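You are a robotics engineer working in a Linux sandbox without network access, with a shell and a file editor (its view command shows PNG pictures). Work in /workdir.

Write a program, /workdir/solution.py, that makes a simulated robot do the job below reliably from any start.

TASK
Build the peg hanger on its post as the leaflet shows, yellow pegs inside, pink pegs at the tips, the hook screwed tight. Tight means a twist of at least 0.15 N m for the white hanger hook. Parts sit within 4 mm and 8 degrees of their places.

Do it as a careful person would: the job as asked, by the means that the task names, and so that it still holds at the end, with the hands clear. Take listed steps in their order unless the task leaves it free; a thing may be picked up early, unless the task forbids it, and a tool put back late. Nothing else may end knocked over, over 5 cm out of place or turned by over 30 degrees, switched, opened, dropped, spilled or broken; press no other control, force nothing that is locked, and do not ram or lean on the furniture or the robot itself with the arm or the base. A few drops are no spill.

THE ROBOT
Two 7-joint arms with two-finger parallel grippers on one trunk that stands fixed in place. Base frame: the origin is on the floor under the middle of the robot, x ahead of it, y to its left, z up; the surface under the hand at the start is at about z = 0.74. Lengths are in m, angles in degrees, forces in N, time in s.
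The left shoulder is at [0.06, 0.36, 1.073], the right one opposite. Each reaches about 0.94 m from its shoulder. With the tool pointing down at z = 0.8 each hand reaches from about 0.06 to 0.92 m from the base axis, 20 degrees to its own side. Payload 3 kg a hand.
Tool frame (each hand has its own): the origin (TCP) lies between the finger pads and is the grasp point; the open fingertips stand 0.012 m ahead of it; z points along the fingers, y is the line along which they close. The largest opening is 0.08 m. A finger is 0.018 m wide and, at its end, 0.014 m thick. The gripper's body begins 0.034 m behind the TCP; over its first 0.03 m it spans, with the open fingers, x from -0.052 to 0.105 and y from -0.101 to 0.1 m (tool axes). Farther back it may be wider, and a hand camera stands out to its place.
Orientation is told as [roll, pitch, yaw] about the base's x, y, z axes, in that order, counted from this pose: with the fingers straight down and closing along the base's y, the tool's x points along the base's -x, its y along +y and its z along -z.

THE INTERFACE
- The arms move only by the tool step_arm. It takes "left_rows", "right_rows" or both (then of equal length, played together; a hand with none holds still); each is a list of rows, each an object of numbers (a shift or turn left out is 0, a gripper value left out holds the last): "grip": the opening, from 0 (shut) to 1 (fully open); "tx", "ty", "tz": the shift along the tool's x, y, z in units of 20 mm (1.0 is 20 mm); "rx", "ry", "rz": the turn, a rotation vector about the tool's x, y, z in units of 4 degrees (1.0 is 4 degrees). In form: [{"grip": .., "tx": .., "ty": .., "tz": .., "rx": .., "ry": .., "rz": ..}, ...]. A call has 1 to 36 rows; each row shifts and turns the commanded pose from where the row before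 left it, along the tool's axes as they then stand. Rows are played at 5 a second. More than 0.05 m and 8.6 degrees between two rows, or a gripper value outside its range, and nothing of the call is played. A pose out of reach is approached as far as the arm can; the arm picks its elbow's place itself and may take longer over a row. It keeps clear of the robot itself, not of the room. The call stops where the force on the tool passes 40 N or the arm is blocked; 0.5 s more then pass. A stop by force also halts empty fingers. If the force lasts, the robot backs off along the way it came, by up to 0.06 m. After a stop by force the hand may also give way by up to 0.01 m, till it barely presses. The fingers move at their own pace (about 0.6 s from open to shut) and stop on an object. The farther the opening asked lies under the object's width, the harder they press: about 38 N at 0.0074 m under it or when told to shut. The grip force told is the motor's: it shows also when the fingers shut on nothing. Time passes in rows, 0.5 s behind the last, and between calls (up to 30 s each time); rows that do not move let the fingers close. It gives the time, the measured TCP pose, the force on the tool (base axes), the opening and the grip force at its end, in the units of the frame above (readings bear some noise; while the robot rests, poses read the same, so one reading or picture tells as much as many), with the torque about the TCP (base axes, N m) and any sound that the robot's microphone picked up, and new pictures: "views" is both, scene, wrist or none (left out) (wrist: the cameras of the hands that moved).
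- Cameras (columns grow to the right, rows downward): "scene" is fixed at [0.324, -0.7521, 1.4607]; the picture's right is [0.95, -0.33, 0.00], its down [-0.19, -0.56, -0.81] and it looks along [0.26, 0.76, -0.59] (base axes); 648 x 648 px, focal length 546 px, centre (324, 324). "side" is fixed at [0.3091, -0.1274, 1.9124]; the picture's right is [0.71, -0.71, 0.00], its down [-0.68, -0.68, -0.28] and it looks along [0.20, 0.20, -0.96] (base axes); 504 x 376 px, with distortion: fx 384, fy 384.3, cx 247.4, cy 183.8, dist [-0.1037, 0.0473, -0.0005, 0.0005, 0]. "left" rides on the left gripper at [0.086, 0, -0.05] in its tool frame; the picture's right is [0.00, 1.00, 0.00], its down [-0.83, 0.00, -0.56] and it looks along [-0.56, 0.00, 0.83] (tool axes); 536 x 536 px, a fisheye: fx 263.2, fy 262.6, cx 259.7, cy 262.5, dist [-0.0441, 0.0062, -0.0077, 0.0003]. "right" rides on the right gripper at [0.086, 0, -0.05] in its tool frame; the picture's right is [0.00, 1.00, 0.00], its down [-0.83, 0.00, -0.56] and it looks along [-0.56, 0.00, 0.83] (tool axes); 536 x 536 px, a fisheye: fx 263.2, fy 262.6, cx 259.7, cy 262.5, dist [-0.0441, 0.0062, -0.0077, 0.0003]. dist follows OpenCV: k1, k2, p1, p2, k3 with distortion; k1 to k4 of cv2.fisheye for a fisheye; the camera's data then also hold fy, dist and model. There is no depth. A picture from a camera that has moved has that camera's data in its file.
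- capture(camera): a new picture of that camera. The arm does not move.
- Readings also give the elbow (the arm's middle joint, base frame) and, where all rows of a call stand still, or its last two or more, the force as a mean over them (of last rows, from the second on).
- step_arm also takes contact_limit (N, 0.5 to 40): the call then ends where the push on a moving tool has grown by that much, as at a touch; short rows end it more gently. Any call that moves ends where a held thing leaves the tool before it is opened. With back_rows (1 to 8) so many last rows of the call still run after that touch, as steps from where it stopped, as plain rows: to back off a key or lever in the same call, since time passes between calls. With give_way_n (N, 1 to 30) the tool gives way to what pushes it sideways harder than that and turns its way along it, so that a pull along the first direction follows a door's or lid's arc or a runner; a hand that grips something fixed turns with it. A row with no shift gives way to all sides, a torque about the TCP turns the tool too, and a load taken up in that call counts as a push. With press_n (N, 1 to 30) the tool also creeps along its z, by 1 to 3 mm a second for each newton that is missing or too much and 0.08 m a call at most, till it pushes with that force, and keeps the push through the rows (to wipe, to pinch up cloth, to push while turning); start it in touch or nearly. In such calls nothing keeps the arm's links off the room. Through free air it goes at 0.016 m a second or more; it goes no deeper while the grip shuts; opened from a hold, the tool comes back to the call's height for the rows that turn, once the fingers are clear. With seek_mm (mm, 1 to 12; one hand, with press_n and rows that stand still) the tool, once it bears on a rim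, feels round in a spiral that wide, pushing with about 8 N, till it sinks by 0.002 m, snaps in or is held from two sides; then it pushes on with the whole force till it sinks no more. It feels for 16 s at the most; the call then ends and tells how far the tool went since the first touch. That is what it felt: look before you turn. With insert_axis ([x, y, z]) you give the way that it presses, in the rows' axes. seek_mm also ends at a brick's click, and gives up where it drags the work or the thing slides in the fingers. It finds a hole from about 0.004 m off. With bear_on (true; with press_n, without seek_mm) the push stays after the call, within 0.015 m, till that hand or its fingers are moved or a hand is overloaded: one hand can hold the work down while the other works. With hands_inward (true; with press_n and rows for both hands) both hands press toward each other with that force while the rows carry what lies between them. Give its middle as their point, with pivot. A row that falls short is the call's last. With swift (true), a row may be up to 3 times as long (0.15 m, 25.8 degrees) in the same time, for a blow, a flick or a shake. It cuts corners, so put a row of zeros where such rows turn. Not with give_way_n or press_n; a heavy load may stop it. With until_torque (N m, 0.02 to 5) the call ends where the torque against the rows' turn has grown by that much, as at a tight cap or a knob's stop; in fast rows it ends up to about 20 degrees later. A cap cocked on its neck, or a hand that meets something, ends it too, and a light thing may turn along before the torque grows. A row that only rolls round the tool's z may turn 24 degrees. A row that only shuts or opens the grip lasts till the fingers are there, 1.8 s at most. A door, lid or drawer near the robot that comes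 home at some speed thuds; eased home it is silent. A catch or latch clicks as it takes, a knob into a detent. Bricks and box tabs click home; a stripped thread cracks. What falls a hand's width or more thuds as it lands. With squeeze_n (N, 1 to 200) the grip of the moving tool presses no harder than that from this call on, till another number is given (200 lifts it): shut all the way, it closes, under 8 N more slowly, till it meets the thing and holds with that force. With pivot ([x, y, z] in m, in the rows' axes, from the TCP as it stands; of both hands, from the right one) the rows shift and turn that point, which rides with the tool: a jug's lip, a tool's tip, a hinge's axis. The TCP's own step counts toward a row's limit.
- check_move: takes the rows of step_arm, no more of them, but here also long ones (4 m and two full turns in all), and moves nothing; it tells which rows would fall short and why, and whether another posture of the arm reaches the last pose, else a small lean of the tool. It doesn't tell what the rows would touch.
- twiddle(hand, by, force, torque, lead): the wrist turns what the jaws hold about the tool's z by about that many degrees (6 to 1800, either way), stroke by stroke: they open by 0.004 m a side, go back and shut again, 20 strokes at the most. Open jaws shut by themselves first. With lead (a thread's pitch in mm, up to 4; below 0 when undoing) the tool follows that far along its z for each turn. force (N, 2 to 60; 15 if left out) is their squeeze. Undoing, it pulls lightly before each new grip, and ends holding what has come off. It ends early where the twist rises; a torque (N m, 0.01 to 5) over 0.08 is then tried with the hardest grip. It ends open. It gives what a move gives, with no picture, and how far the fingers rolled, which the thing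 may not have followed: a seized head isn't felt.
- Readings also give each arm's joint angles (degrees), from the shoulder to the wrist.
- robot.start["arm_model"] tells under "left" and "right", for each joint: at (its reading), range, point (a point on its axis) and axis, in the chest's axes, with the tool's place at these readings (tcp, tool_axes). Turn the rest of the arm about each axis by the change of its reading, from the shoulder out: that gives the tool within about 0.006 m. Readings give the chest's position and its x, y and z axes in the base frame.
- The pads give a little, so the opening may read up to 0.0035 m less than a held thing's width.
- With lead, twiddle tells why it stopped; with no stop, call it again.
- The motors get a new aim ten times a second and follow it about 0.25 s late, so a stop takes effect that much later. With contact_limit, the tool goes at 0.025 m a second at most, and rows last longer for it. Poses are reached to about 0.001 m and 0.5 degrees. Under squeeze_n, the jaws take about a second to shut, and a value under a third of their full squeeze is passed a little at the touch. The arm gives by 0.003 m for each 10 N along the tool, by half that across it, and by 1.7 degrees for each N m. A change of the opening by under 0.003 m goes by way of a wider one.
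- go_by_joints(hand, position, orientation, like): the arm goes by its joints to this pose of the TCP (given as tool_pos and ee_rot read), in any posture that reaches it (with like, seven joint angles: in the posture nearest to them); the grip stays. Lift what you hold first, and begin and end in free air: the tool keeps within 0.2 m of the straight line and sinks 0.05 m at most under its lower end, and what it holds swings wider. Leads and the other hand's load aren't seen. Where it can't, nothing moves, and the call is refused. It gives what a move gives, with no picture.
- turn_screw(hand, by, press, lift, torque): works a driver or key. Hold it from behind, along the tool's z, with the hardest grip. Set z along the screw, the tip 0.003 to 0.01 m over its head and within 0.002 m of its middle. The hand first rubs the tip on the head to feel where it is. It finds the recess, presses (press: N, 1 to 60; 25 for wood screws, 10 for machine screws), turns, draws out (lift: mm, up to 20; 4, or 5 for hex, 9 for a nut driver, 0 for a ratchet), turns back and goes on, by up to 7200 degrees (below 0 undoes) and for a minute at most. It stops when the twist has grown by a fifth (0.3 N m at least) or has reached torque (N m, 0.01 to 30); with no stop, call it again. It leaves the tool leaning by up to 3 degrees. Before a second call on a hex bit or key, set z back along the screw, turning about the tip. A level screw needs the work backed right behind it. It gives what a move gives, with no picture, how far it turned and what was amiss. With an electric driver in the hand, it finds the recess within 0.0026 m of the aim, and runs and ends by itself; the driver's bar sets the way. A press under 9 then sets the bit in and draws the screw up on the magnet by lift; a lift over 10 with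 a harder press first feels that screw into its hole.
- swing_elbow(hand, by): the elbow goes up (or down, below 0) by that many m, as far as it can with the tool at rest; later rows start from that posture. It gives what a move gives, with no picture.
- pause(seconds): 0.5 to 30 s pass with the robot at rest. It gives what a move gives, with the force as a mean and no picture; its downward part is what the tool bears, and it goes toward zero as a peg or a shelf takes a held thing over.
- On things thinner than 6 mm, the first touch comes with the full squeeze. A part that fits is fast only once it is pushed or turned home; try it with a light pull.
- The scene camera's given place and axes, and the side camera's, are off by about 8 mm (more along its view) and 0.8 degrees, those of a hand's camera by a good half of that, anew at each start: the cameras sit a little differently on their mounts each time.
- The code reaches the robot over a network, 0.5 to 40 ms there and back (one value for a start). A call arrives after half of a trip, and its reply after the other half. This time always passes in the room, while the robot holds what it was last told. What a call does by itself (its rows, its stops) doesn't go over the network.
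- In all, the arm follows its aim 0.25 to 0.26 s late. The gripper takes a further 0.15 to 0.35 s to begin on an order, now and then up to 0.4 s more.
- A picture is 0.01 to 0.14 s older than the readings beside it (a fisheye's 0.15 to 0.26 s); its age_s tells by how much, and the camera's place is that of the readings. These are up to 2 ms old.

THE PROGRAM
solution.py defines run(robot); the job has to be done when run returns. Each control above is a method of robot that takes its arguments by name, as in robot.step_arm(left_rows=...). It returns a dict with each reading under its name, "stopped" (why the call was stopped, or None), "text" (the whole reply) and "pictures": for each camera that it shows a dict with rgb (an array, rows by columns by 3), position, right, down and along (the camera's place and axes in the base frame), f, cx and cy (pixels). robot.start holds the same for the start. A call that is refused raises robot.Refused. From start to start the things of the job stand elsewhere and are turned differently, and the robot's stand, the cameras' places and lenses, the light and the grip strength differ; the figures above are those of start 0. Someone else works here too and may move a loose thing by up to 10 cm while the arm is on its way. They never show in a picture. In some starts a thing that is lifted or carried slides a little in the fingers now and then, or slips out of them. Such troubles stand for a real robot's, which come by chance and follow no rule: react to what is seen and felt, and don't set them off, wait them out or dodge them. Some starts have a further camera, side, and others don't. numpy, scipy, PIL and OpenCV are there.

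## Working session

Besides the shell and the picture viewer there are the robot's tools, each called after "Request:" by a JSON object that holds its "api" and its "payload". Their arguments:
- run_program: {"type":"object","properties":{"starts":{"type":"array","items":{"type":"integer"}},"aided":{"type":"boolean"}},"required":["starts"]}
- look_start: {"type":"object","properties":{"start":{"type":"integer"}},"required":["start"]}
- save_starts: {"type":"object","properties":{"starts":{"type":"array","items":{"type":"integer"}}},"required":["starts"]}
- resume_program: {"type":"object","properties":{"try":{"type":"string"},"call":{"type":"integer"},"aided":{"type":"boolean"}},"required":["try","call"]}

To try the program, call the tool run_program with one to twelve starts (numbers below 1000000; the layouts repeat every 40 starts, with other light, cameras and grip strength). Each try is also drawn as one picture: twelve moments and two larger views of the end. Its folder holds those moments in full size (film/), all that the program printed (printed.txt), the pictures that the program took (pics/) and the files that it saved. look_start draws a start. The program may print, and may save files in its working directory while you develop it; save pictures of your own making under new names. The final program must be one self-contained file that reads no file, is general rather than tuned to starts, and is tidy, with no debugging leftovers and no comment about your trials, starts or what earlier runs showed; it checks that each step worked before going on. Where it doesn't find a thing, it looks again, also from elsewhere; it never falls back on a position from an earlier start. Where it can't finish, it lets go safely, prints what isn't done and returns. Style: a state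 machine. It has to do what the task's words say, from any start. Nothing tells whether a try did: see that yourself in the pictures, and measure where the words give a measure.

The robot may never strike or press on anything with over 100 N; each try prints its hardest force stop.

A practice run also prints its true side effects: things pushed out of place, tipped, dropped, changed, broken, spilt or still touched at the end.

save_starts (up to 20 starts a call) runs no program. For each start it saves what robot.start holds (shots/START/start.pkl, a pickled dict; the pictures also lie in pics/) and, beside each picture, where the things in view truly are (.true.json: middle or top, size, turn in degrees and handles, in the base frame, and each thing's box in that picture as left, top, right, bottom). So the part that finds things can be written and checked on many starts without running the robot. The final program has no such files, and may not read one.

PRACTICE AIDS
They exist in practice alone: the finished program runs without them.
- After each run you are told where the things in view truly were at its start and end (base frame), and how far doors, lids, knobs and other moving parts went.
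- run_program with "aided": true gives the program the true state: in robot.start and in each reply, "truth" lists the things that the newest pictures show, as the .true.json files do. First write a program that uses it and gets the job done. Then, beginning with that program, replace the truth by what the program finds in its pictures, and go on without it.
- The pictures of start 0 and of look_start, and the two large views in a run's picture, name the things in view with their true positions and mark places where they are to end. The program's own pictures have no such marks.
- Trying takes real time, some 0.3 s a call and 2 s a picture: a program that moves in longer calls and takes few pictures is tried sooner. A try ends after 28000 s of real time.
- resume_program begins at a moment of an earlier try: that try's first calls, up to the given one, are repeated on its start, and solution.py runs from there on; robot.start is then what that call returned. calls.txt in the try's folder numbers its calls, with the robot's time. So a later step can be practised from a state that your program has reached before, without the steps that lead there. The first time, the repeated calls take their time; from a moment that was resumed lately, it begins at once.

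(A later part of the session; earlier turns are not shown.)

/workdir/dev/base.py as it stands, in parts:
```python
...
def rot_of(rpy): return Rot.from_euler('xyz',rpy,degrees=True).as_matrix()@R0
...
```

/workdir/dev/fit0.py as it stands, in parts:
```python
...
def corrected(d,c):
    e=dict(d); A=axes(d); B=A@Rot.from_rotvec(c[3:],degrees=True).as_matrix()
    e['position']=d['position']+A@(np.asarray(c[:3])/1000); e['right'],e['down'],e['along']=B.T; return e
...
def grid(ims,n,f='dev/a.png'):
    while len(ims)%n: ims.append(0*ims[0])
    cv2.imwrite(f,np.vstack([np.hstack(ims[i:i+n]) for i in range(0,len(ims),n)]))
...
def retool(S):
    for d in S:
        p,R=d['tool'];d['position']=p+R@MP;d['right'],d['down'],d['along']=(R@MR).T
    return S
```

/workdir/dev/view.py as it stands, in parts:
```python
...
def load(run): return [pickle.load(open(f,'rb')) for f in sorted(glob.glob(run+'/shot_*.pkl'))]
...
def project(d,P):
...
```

View /workdir/start0/pics/000_scene.png

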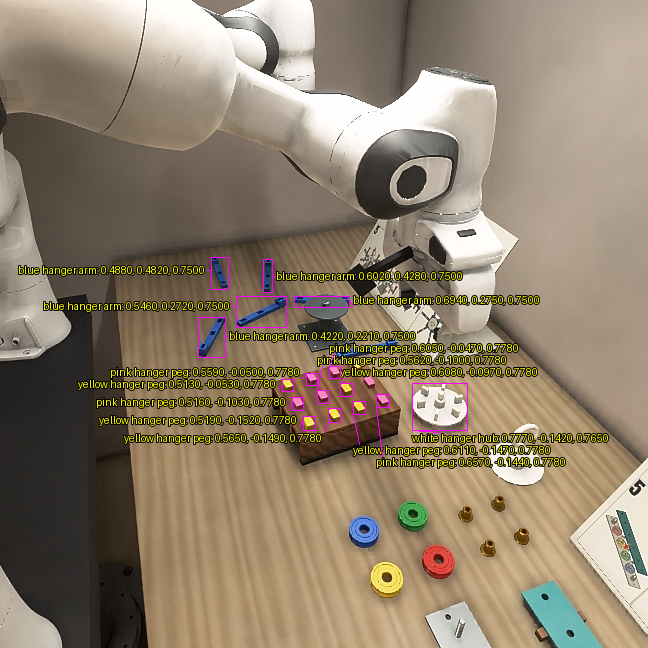

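View /workdir/dev/m_scene0.png

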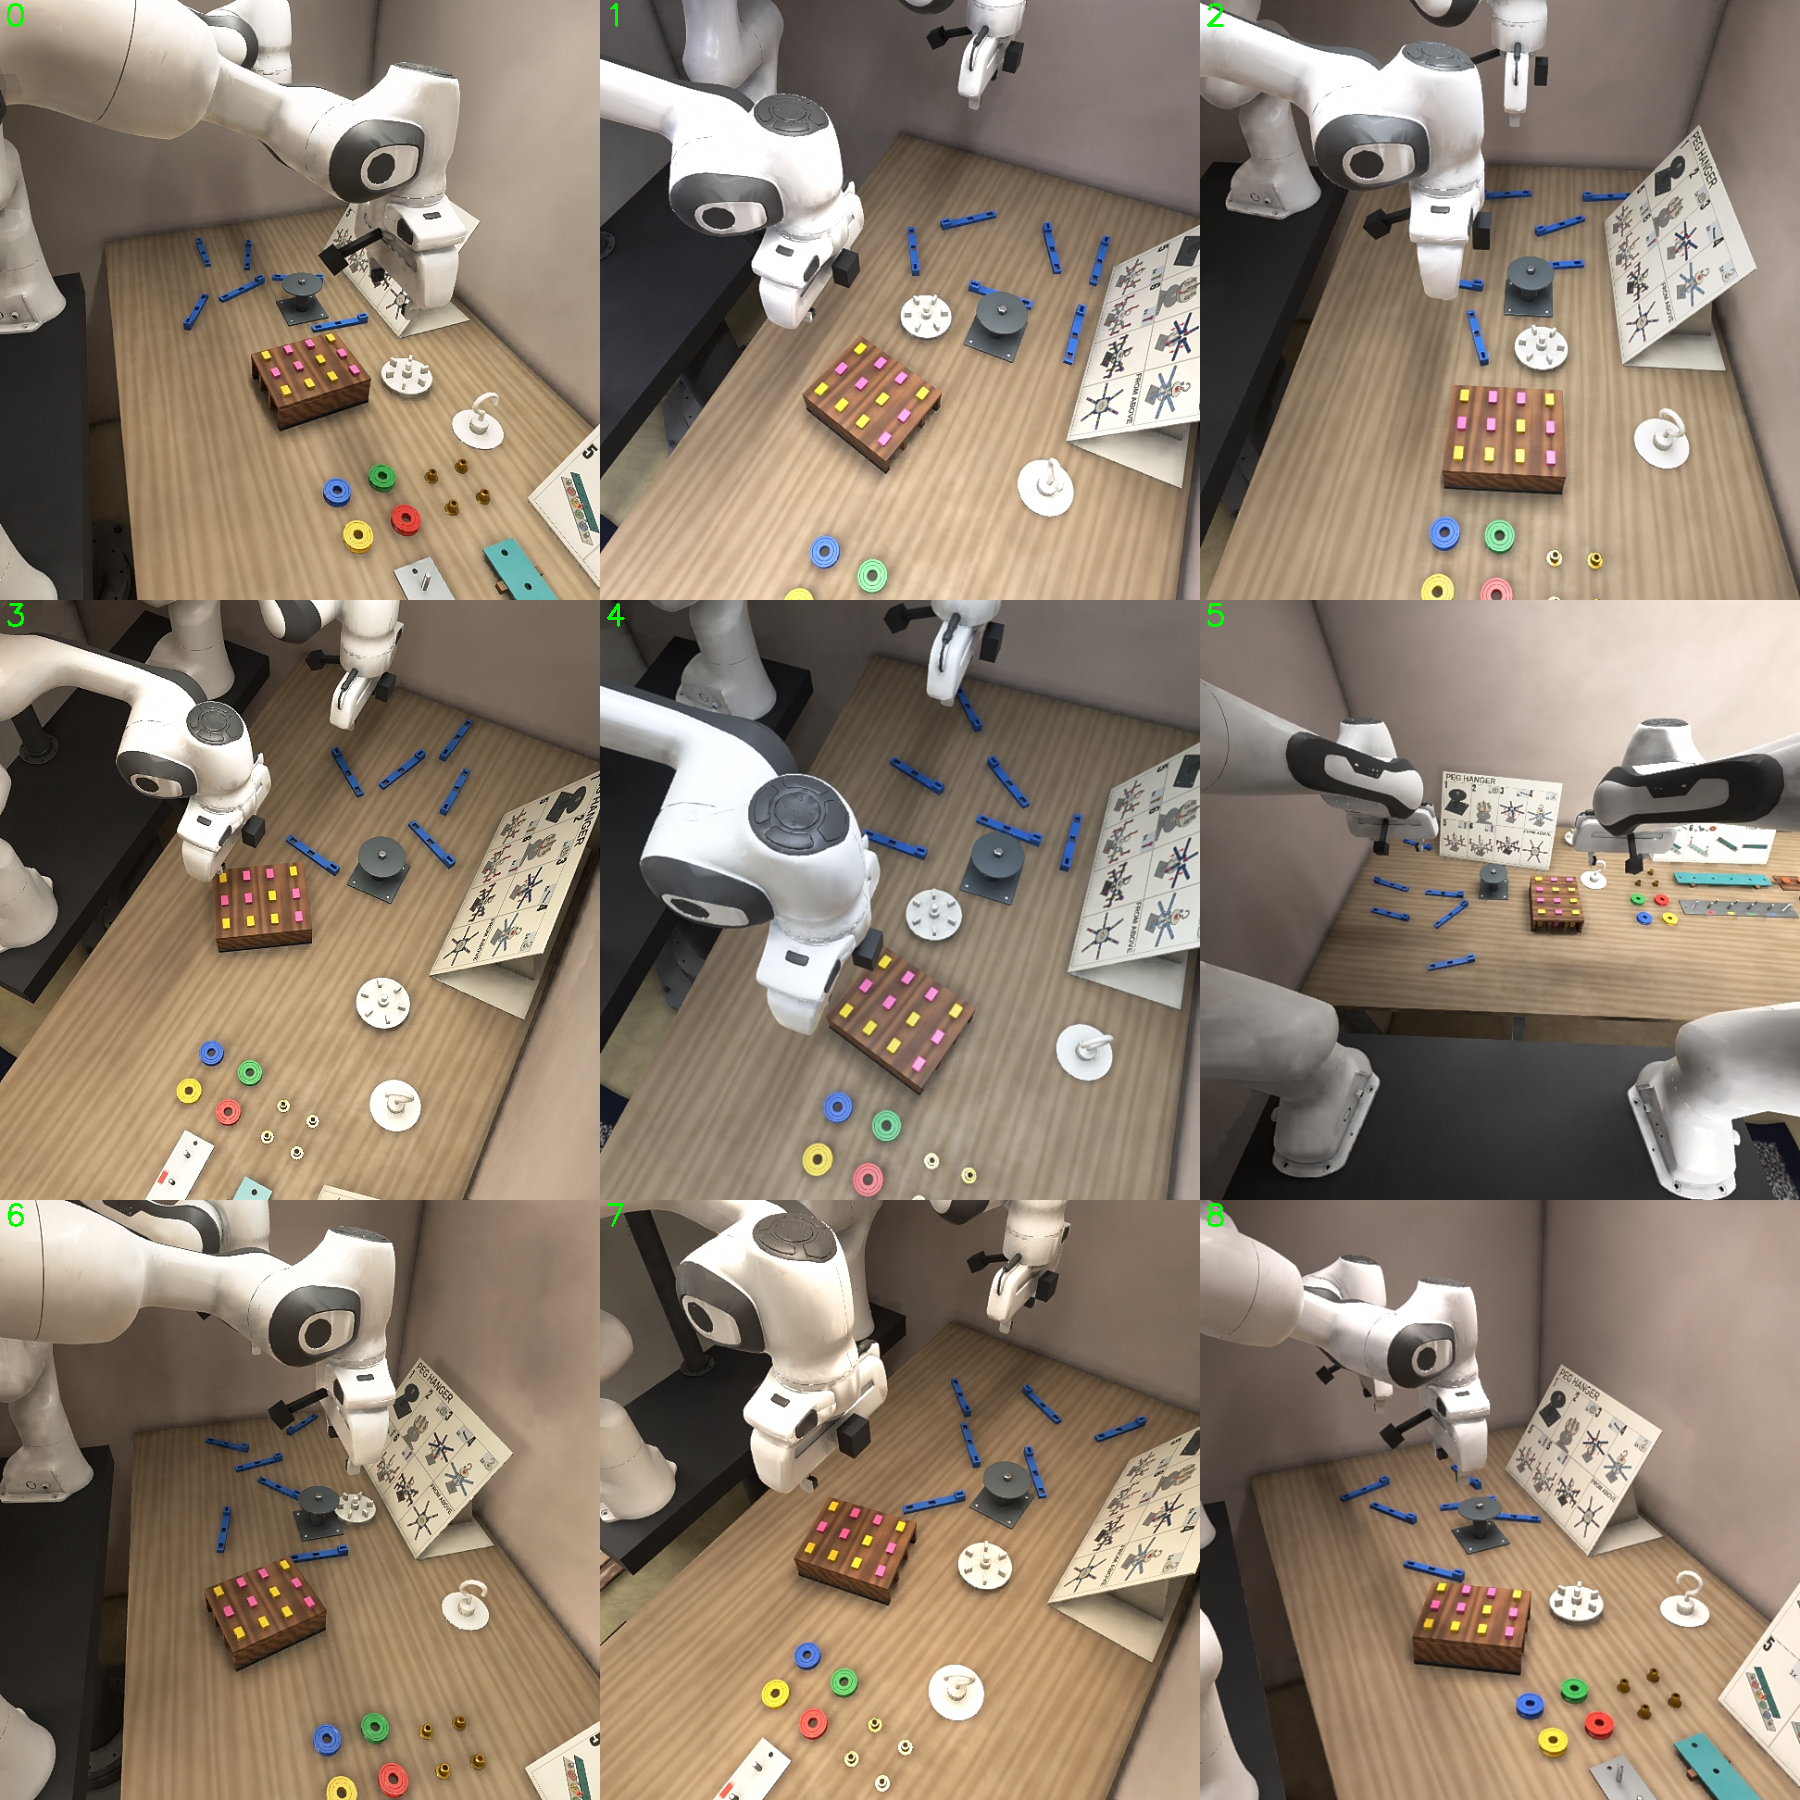

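```bash
cd /workdir; ls shots/0 shots/0/pics runs/008_start0 runs/008_start0/pics; cat shots/0/pics/*scene*.true.json | head -c 2500; python -c "
import pickle
s=pickle.load(open('shots/0/start.pkl','rb'))
print(s.keys()); print(s['arm_model']); print({k:(v if k!='rgb' else v.shape) for k,v in s['pictures']['left'].items()})
import sys; print(sys.version)
import cv2, scipy, numpy; print(cv2.__version__, scipy.__version__, numpy.__version__)
"
```

```text
runs/008_start0:
calls.txt
film
film.png
pics
printed.txt
shot_001_tight.pkl
shot_002_tight.pkl
shot_003_tight.pkl
shot_004_rack.pkl
shot_005_peg.pkl
shot_006_peg.pkl
shot_007_look.pkl
shot_008_look.pkl
shot_009_pegover.pkl
shot_010_pegin.pkl
shot_011_pegdone.pkl
solution.py

runs/008_start0/pics:
216_right.json
216_right.png
225_right.json
225_right.png
228_right.json
228_right.png
231_right.json
231_right.png
238_right.json
238_right.png
241_right.json
241_right.png
245_left.json
245_left.png
249_left.json
249_left.png
256_right.json
256_right.png
260_right.json
260_right.png
267_right.json
267_right.png

shots/0:
pics
start.pkl

shots/0/pics:
000_left.json
000_left.png
000_left.true.json
000_right.json
000_right.png
000_right.true.json
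000_scene.json
000_scene.png
000_scene.true.json
000_side.json
000_side.png
000_side.true.json
{"time_s": 0.0, "things": [{"name": "white hanger hub", "centre": [0.777, -0.142, 0.765], "size": [0.1, 0.1, 0.05], "yaw": 111.0, "tilt": 0, "foot_top_z": [0.74, 0.79], "box": [412, 383, 467, 430]}, {"name": "blue hanger arm", "centre": [0.546, 0.272, 0.75], "size": [0.132, 0.016, 0.02], "yaw": -157.0, "tilt": 0, "foot_top_z": [0.74, 0.76], "box": [236, 296, 286, 327]}, {"name": "yellow hanger peg", "centre": [0.513, -0.053, 0.778], "size": [0.021, 0.014, 0.069], "yaw": -86.0, "tilt": 0, "foot_top_z": [0.744, 0.813], "box": [282, 379, 293, 391]}, {"name": "pink hanger peg", "centre": [0.516, -0.103, 0.778], "size": [0.021, 0.014, 0.069], "yaw": -86.0, "tilt": 0, "foot_top_z": [0.744, 0.813], "box": [292, 397, 303, 410]}, {"name": "blue hanger arm", "centre": [0.422, 0.221, 0.75], "size": [0.132, 0.016, 0.02], "yaw": 61.0, "tilt": 0, "foot_top_z": [0.74, 0.76], "box": [198, 317, 225, 357]}, {"name": "yellow hanger peg", "centre": [0.565, -0.149, 0.778], "size": [0.021, 0.014, 0.069], "yaw": -86.0, "tilt": 0, "foot_top_z": [0.744, 0.813], "box": [328, 408, 340, 422]}, {"name": "pink hanger peg", "centre": [0.559, -0.05, 0.778], "size": [0.021, 0.014, 0.069], "yaw": -86.0, "tilt": 0, "foot_top_z": [0.744, 0.813], "box": [306, 373, 317, 385]}, {"name": "blue hanger arm", "centre": [0.488, 0.482, 0.75], "size": [0.132, 0.016, 0.02], "yaw": -90.0, "tilt": 0, "foot_top_z": [0.74, 0.76], "box": [211, 257, 228, 289]}, {"name": "yellow hanger peg", "centre": [0.519, -0.152, 0.778], "size": [0.021, 0.014, 0.069], "yaw": -86.0, "tilt": 0, "foot_top_z": [0.744, 0.813], "box": [303, 416, 315, 430]}, {"name": "pink hanger peg", "centre": [0.562, -0.1, 0.778], "size": [0.021, 0.014, 0.069], "yaw":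 -86.0, "tilt": 0, "foot_top_z": [0.744, 0.813], "box": [317, 390, 328, 403]}, {"name": "blue hanger arm", "centre": [0.694, 0.275, 0.75], "size": [0.132, 0.016, 0.02], "yaw": 154.0, "tilt": 0, "foot_top_z": [0.74, 0.76], "box": [294, 296, 349, 307]}, {"name": "yellow hanger peg", "centre": [0.608, -0.097, 0.778], "size": [0.021, 0.014, 0.069], "yaw": -86.0, "tilt": 0, "foot_top_z": [0.744, 0.813], "box": [340, 383, 352, 396]}, {"name": "pink hanger peg", "centre": [0.605, -0.047, 0.778], "size": [0.021, 0.014, 0.069], "yaw": -86.0, "tilt": 0, "foot_top_z": [0.744, 0.813], "box": [329, 366, 340, 378]}, {"name": "blue hanger arm", "centre": [0.602, 0.428, 0.75], "size": [0.132, 0.016, 0.02], "yaw": -107.0, "tilt": 0, "foot_top_z": [0.74, 0.76], "box": [263, 259, 272, 292]}, {"namedict_keys(['stopped', 'text', 'time_s', 'left_tool_pos', 'left_ee_rot', 'left_wrist_force', 'left_ft_torque', 'left_gripper_width', 'left_finger_force', 'left_joint angles', 'left_elbow', 'right_tool_pos', 'right_ee_rot', 'right_wrist_force', 'right_ft_torque', 'right_gripper_width', 'right_finger_force', 'right_joint angles', 'right_elbow', 'chest position', 'chest axes', 'pictures', 'arm_model'])
{'left': {'at': [3.58, 4.14, 3.17, 109.19, -0.25, 66.68, 6.83], 'range': [[-164.0, 164.0], [-99.0, 99.0], [-164.0, 164.0], [6.0, 174.0], [-164.0, 164.0], [-33.0, 179.0], [-209.0, 119.0]], 'point': [[0.06, 0.36, 0.0], [0.06, 0.36, 0.0], [0.0828, 0.3586, 0.3152], [0.1645, 0.3489, 0.3092], [0.5471, 0.3034, 0.233], [0.5471, 0.3034, 0.233], [0.6344, 0.2929, 0.126]], 'axis': [[0.0, 0.0, -1.0], [0.0624, 0.9981, 0.0], [-0.072, 0.0045, -0.9974], [0.1173, 0.9931, -0.004], [-0.9118, 0.1093, 0.3959], [0.119, 0.9929, 0.0], [0.0, 0.0, 1.0]], 'slides': [False, False, False, False, False, False, False], 'tcp': [0.6344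, 0.2929, 0.026], 'tool_axes': [[-1.0, 0.0001, 0.0], [0.0001, 1.0, 0.0], [0.0, 0.0, -1.0]]}, 'right': {'at': [5.15, 6.9, 4.79, 109.84, -0.64, 63.28, 10.19], 'range': [[-164.0, 164.0], [-99.0, 99.0], [-164.0, 164.0], [6.0, 174.0], [-164.0, 164.0], [-33.0, 179.0], [-209.0, 119.0]], 'point': [[0.06, -0.36, 0.0], [0.06, -0.36, 0.0], [0.0978, -0.3566, 0.3137], [0.1785, -0.3424, 0.3038], [0.5527, -0.276, 0.2049], [0.5527, -0.276, 0.2049], [0.6393, -0.2605, 0.0979]], 'axis': [[0.0, 0.0, 1.0], [-0.0898, 0.996, 0.0], [0.1196, 0.0108, 0.9928], [-0.172, 0.985, 0.01], [0.8791, 0.1581, -0.4496], [-0.177, 0.9842, 0.0], [0.0, 0.0, -1.0]], 'slides': [False, False, False, False, False, False, False], 'tcp': [0.6393, -0.2605, -0.0021], 'tool_axes': [[-1.0, -0.0001, 0.0], [-0.0001, 1.0, 0.0], [0.0, 0.0, -1.0]]}}
{'position': array([0.5483, 0.2931, 1.1493]), 'right': array([-0.001 ,  1.    ,  0.0018]), 'down': array([ 8.264e-01, -2.000e-04,  5.630e-01]), 'along': array([ 0.563 ,  0.0021, -0.8264]), 'f': 263.2, 'cx': 259.7, 'cy': 262.5, 'fy': 262.6, 'dist': array([-0.0441,  0.0062, -0.0077,  0.0003]), 'model': 'fisheye', 'age_s': 0.225, 'rgb': (536, 536, 3)}
3.13.15 (main, Aug  5 2026, 12:25:43) [GCC 15.3.0]
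4.12.0 1.16.1 2.3.5
```

```bash
cd /workdir; python -c "
import sys; sys.path.insert(0,'dev')
from view import *
S=load('runs/007_start0'); T=load('runs/008_start0')
print([(i,d['name']) for i,d in enumerate(S)])
ims=[S[i]['rgb'][::-1,::-1,::-1] for i in (0,2,3,4,11,12)]+[T[i]['rgb'][::-1,::-1,::-1] for i in (3,8,10)]
cv2.imwrite('dev/a.png',np.vstack([np.hstack(ims[i:i+3]) for i in (0,3,6)]))
"
```

```text
[(0, 'hubover'), (1, 'hubin'), (2, 'hubdone'), (3, 'armnear'), (4, 'armover'), (5, 'armin'), (6, 'armdone'), (7, 'armnear'), (8, 'armover'), (9, 'armin'), (10, 'armdone'), (11, 'hookgrip'), (12, 'hookover'), (13, 'hookon')]
```

View /workdir/dev/a.png

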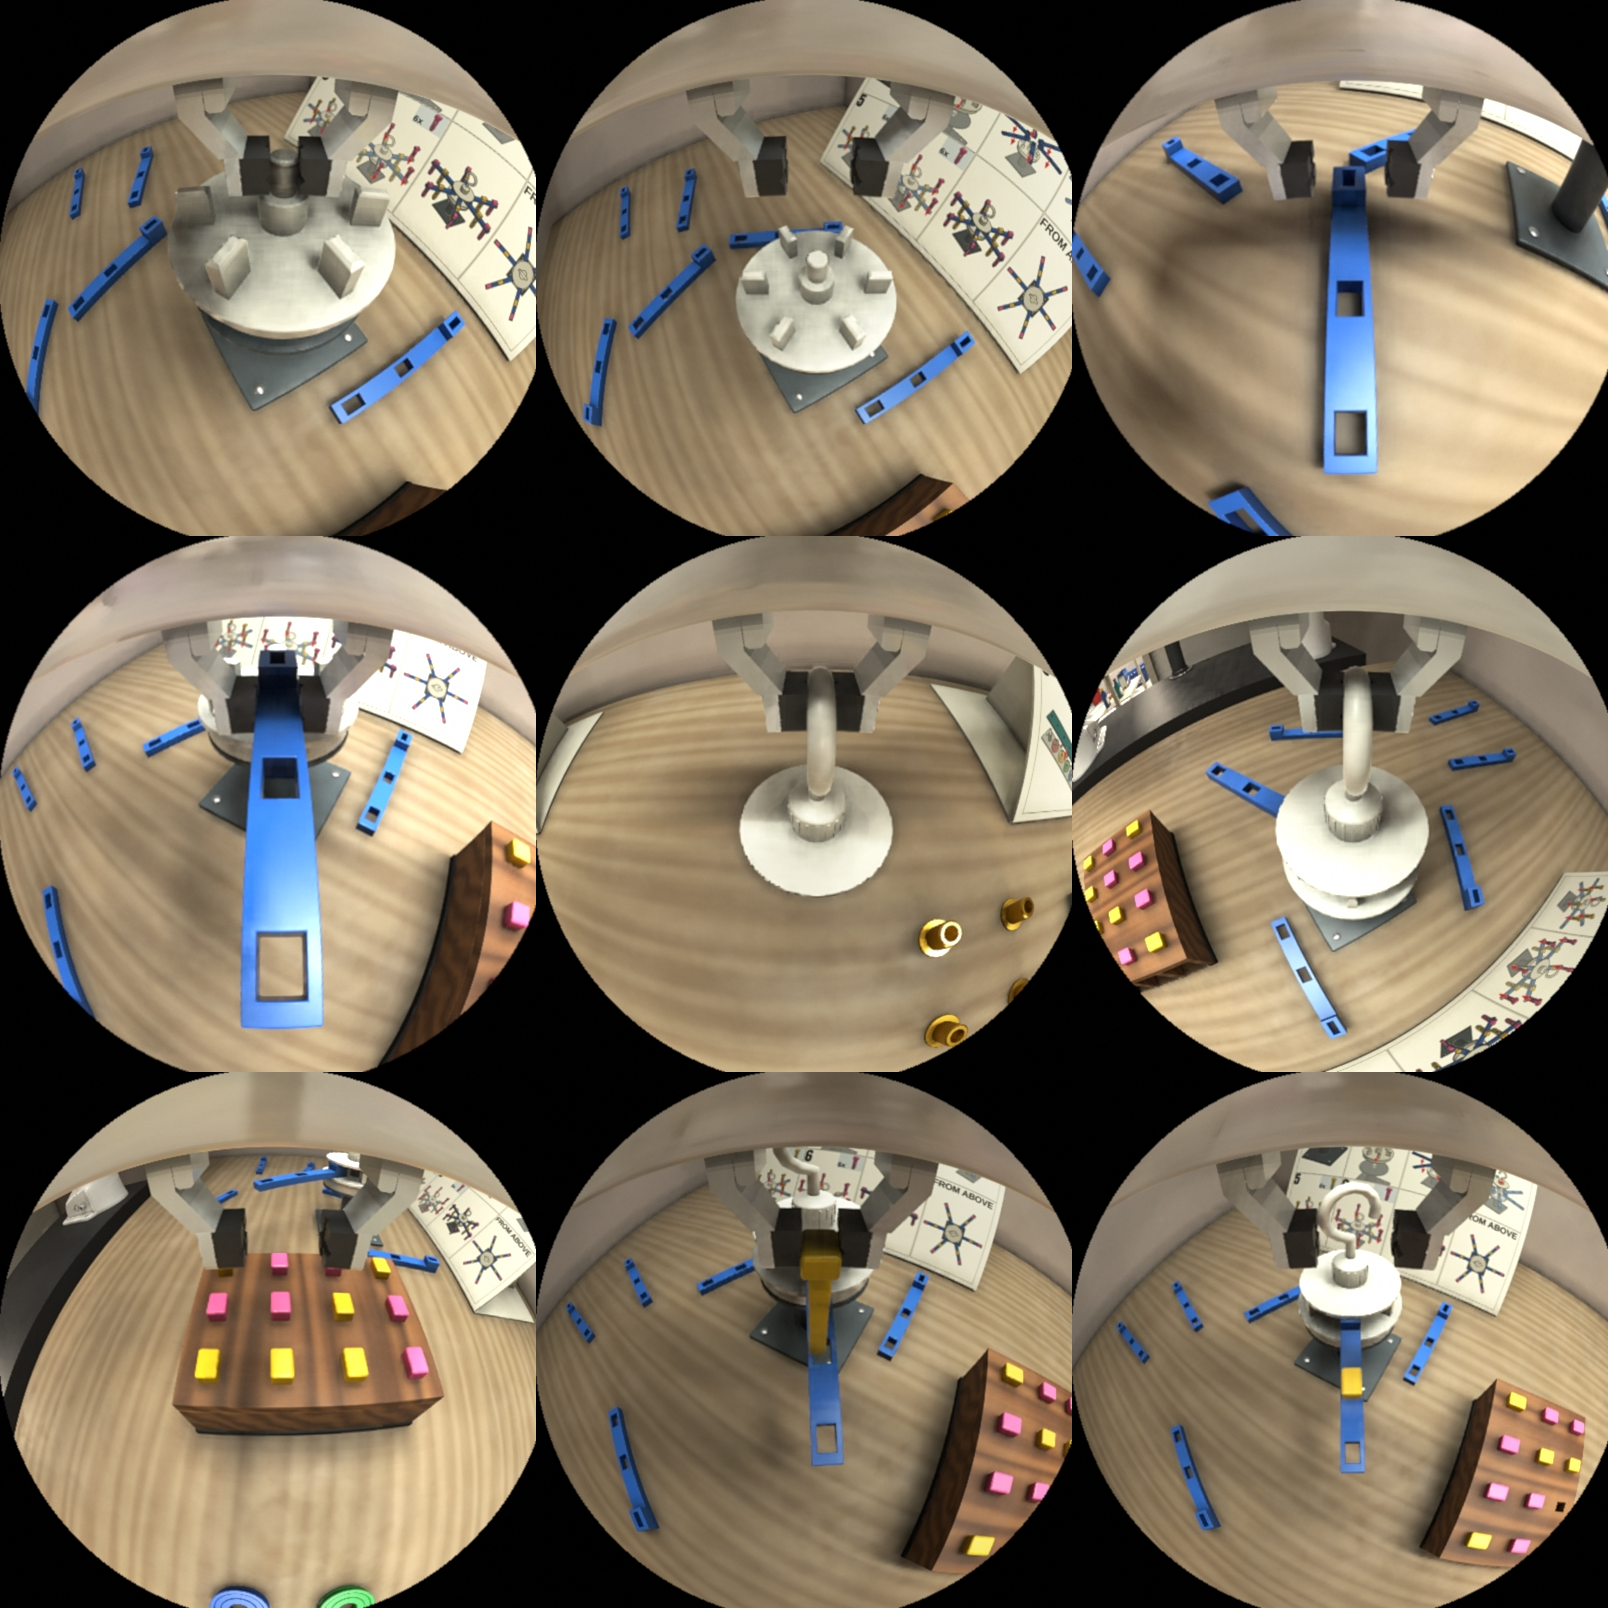

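```bash
cd /workdir; cat > dev/o1.py <<'E'
import sys; sys.path.insert(0,'dev')
from view import *
ims=[]
for k in map(int,sys.argv[1:]):
    s=pickle.load(open(f'shots/{k}/start.pkl','rb'))
    print(k,s['left_tool_pos'],s['left_ee_rot'],s['right_tool_pos'],s['right_ee_rot'])
    for h in('left','right'):
        d=s['pictures'][h]
        x=np.arange(1.2,0.2,-0.003);y=np.arange(0.7,-0.7,-0.003)
        P=np.stack([x[:,None]+0*y,y+0*x[:,None],0*x[:,None]+0*y+0.74],-1)
        uv=project(d,P).astype(np.float32)
        im=cv2.remap(d['rgb'],uv[...,0],uv[...,1],cv2.INTER_LINEAR)[:,:,::-1].copy()
        cv2.putText(im,str(k),(5,25),0,1,(0,255,0),2);ims.append(im)
cv2.imwrite('dev/a.png',np.vstack([np.hstack(ims[i:i+4]) for i in range(0,len(ims),4)]))
E
python dev/o1.py 0 1 2 3 4 5 6 7 8 9
```

```text
0 [0.6346, 0.293, 1.0989] [0.0, 0.0, 0.0] [0.6393, -0.2606, 1.0709] [0.0, 0.0, 0.0]
1 [0.5506, 0.4067, 1.0837] [0.0, 0.0, 0.0] [0.4813, -0.0625, 1.0281] [0.0, 0.0, 0.0]
2 [0.6151, 0.2048, 1.0847] [0.0, 0.0, 0.0] [0.5426, -0.1793, 1.0479] [0.0, 0.0, 0.0]
3 [0.5345, 0.1861, 1.052] [0.0, 0.0, 0.0] [0.4851, -0.1908, 1.0783] [0.0, 0.0, 0.0]
4 [0.5815, 0.1949, 1.0974] [0.0, 0.0, 0.0] [0.5776, -0.2597, 1.0652] [0.0, 0.0, 0.0]
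5 [0.522, 0.2721, 1.0283] [0.0, 0.0, 0.0] [0.4594, -0.2352, 1.0526] [0.0, 0.0, 0.0]
6 [0.5571, 0.245, 1.1199] [0.0, 0.0, 0.0] [0.6259, -0.1733, 1.1209] [0.0, 0.0, 0.0]
7 [0.6113, 0.2021, 1.0696] [0.0, 0.0, 0.0] [0.5924, -0.2932, 1.1205] [0.0, 0.0, 0.0]
8 [0.4932, 0.2744, 1.0287] [0.0, 0.0, 0.0] [0.5111, -0.1508, 1.0766] [0.0, 0.0, 0.0]
9 [0.4897, 0.3281, 1.0448] [0.0, 0.0, 0.0] [0.5198, -0.0986, 1.0843] [0.0, 0.0, 0.0]
```

View /workdir/dev/a.png

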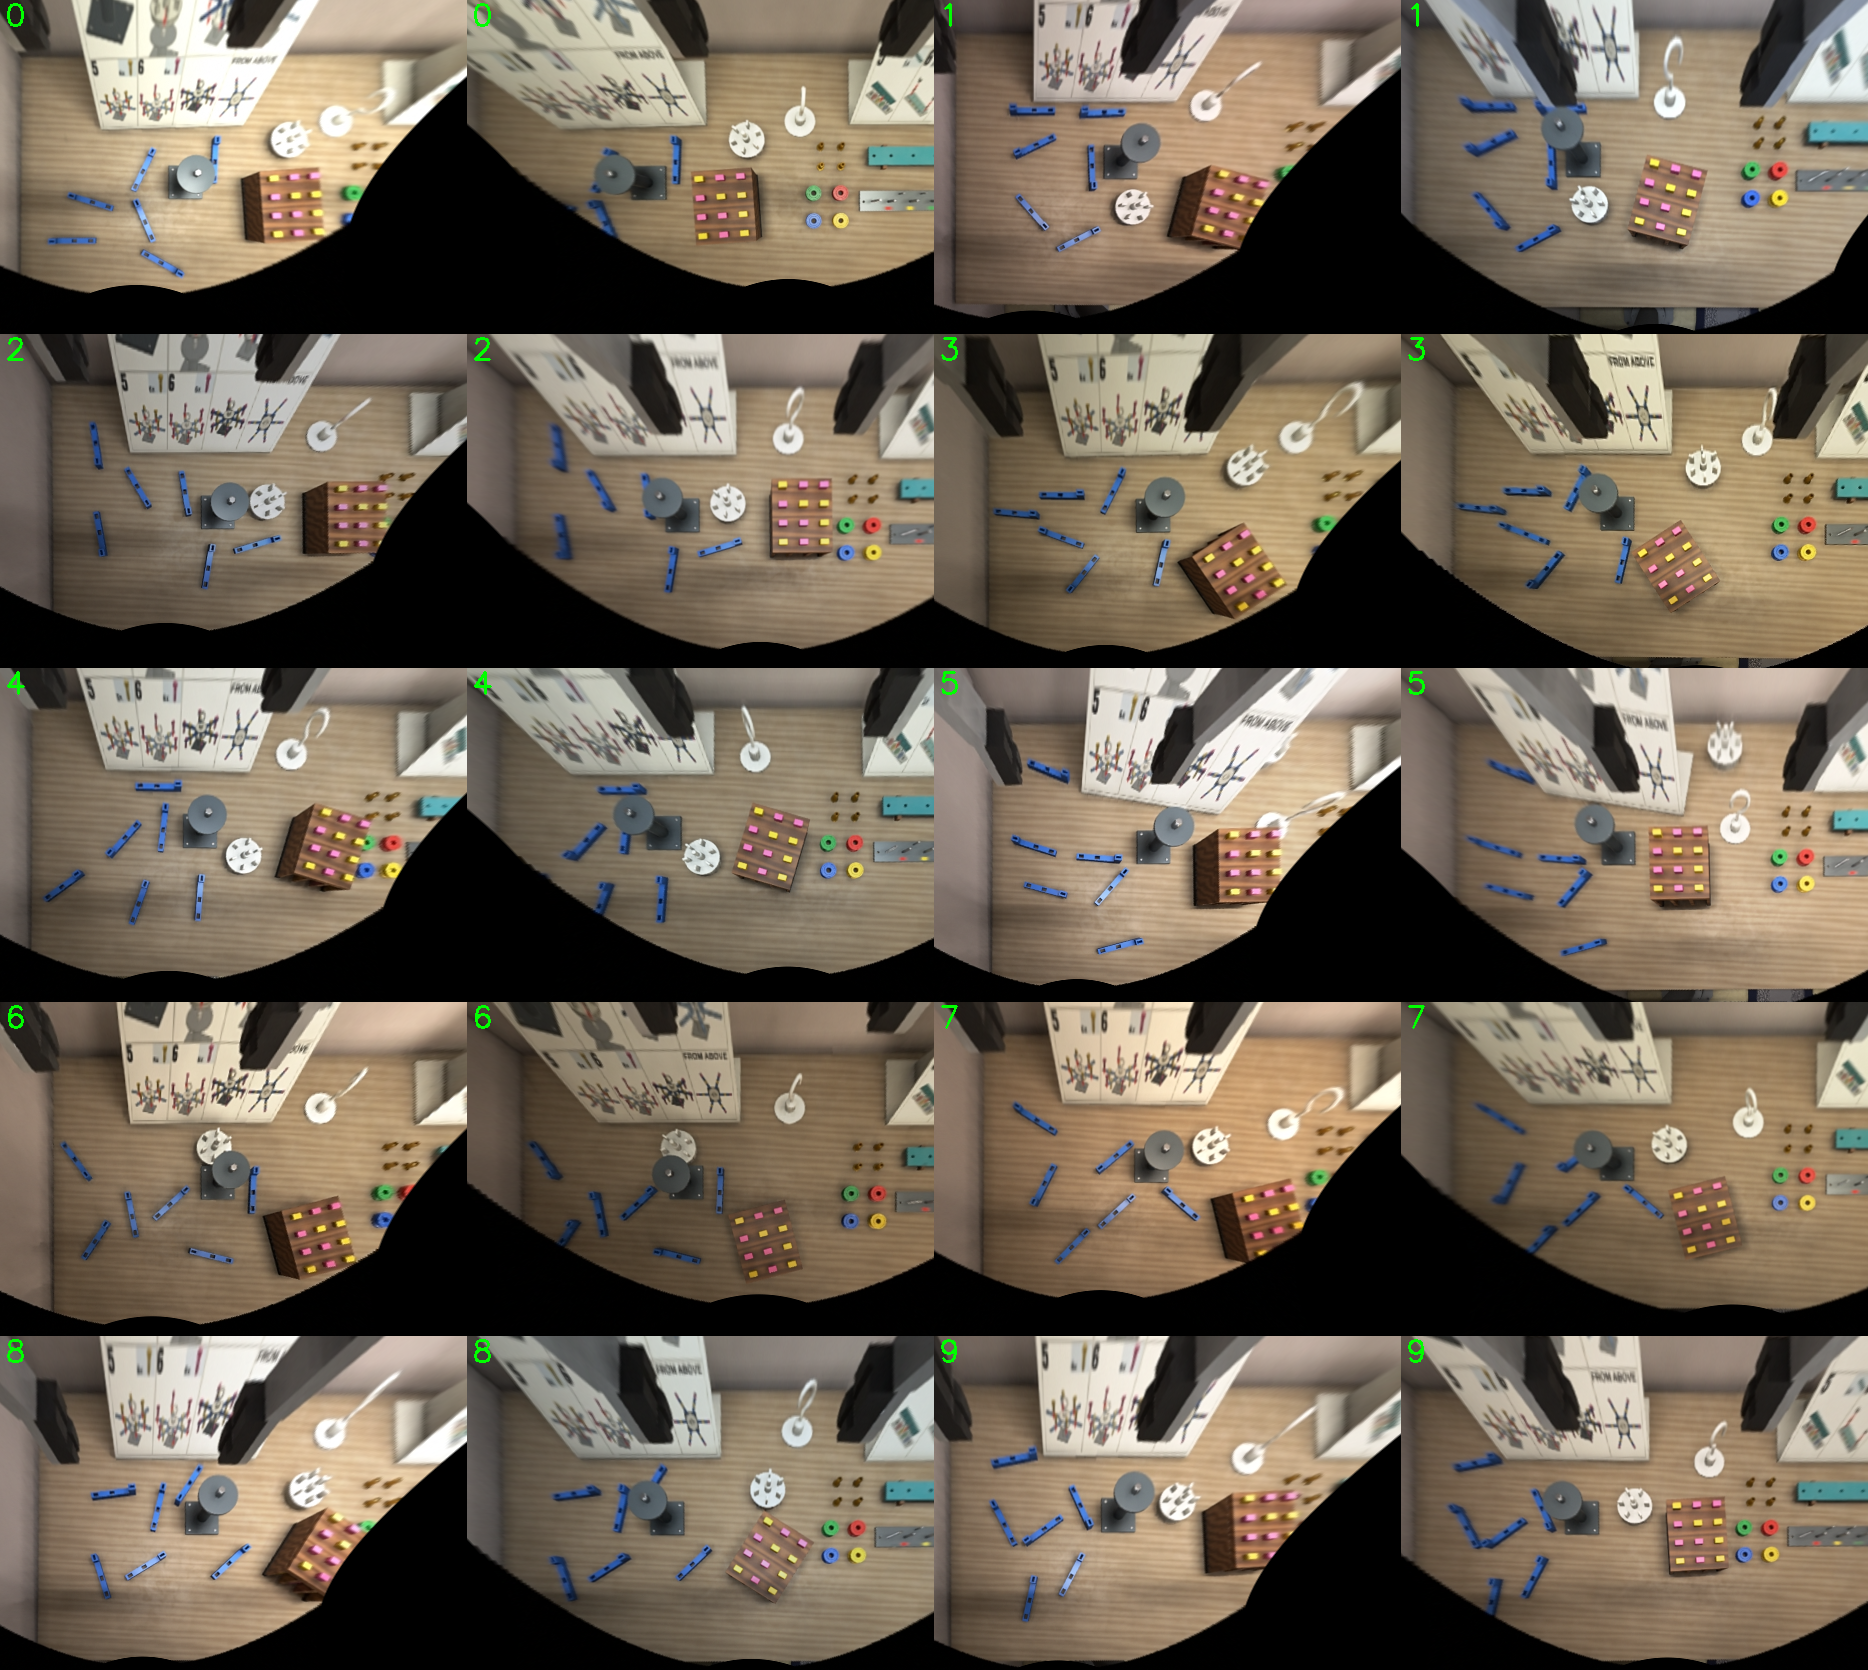

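```bash
cd /workdir; cat > dev/g1.py <<'E'
import sys; sys.path.insert(0,'dev')
from fit0 import *
from base import rot_of
p=pickle.load(open('dev/p0.pkl','rb'))
S=retool(load('runs/005_start0'))+retool(load('runs/008_start0'))
ims=[]
for i in (37,38,39,40,len(S)-5,len(S)-4):
    d=S[i];h=d['cam'];o='left' if h=='right' else 'right';r=d['read']
    d=corrected(d,[p[h[0]+k] for k in 'xyzabc'])
    P=np.array(r[o+'_tool_pos']);R=rot_of(r[o+'_ee_rot']);e=R.T@(d['position']-P)
    print(i,d['name'],h,e.round(3),r[o+'_gripper_width'])
    a=np.arange(-150,150,.5)/1000;b=np.arange(-220,80,.5)/1000
    ax=1 if abs(e[0])>abs(e[1]) else 0
    Q=np.zeros((600,600,3));Q[...,ax]=a[None];Q[...,2]=b[:,None]
    uv=project(d,P+Q@R.T).astype(np.float32);im=cv2.remap(d['rgb'],uv[...,0],uv[...,1],cv2.INTER_CUBIC)[:,:,::-1].copy()
    g=im.copy()
    for k in range(0,600,40): g[k]=(0,255,0);g[:,k+20]=(0,255,0)
    g[440]=(0,0,255);g[:,300]=(0,0,255)
    ims.append(cv2.addWeighted(im,.65,g,.35,0))
grid(ims,3)
E
python dev/g1.py
```

```text
37 look left [0.001 0.289 0.071] 0.0107
38 look left [0.    0.225 0.121] 0.0107
39 look left [ 0.     0.289 -0.009] 0.0107
40 look left [-0.288  0.001 -0.01 ] 0.0107
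47 look left [0.001 0.185 0.027] 0.0131
48 look left [0.103 0.18  0.03 ] 0.0131
```

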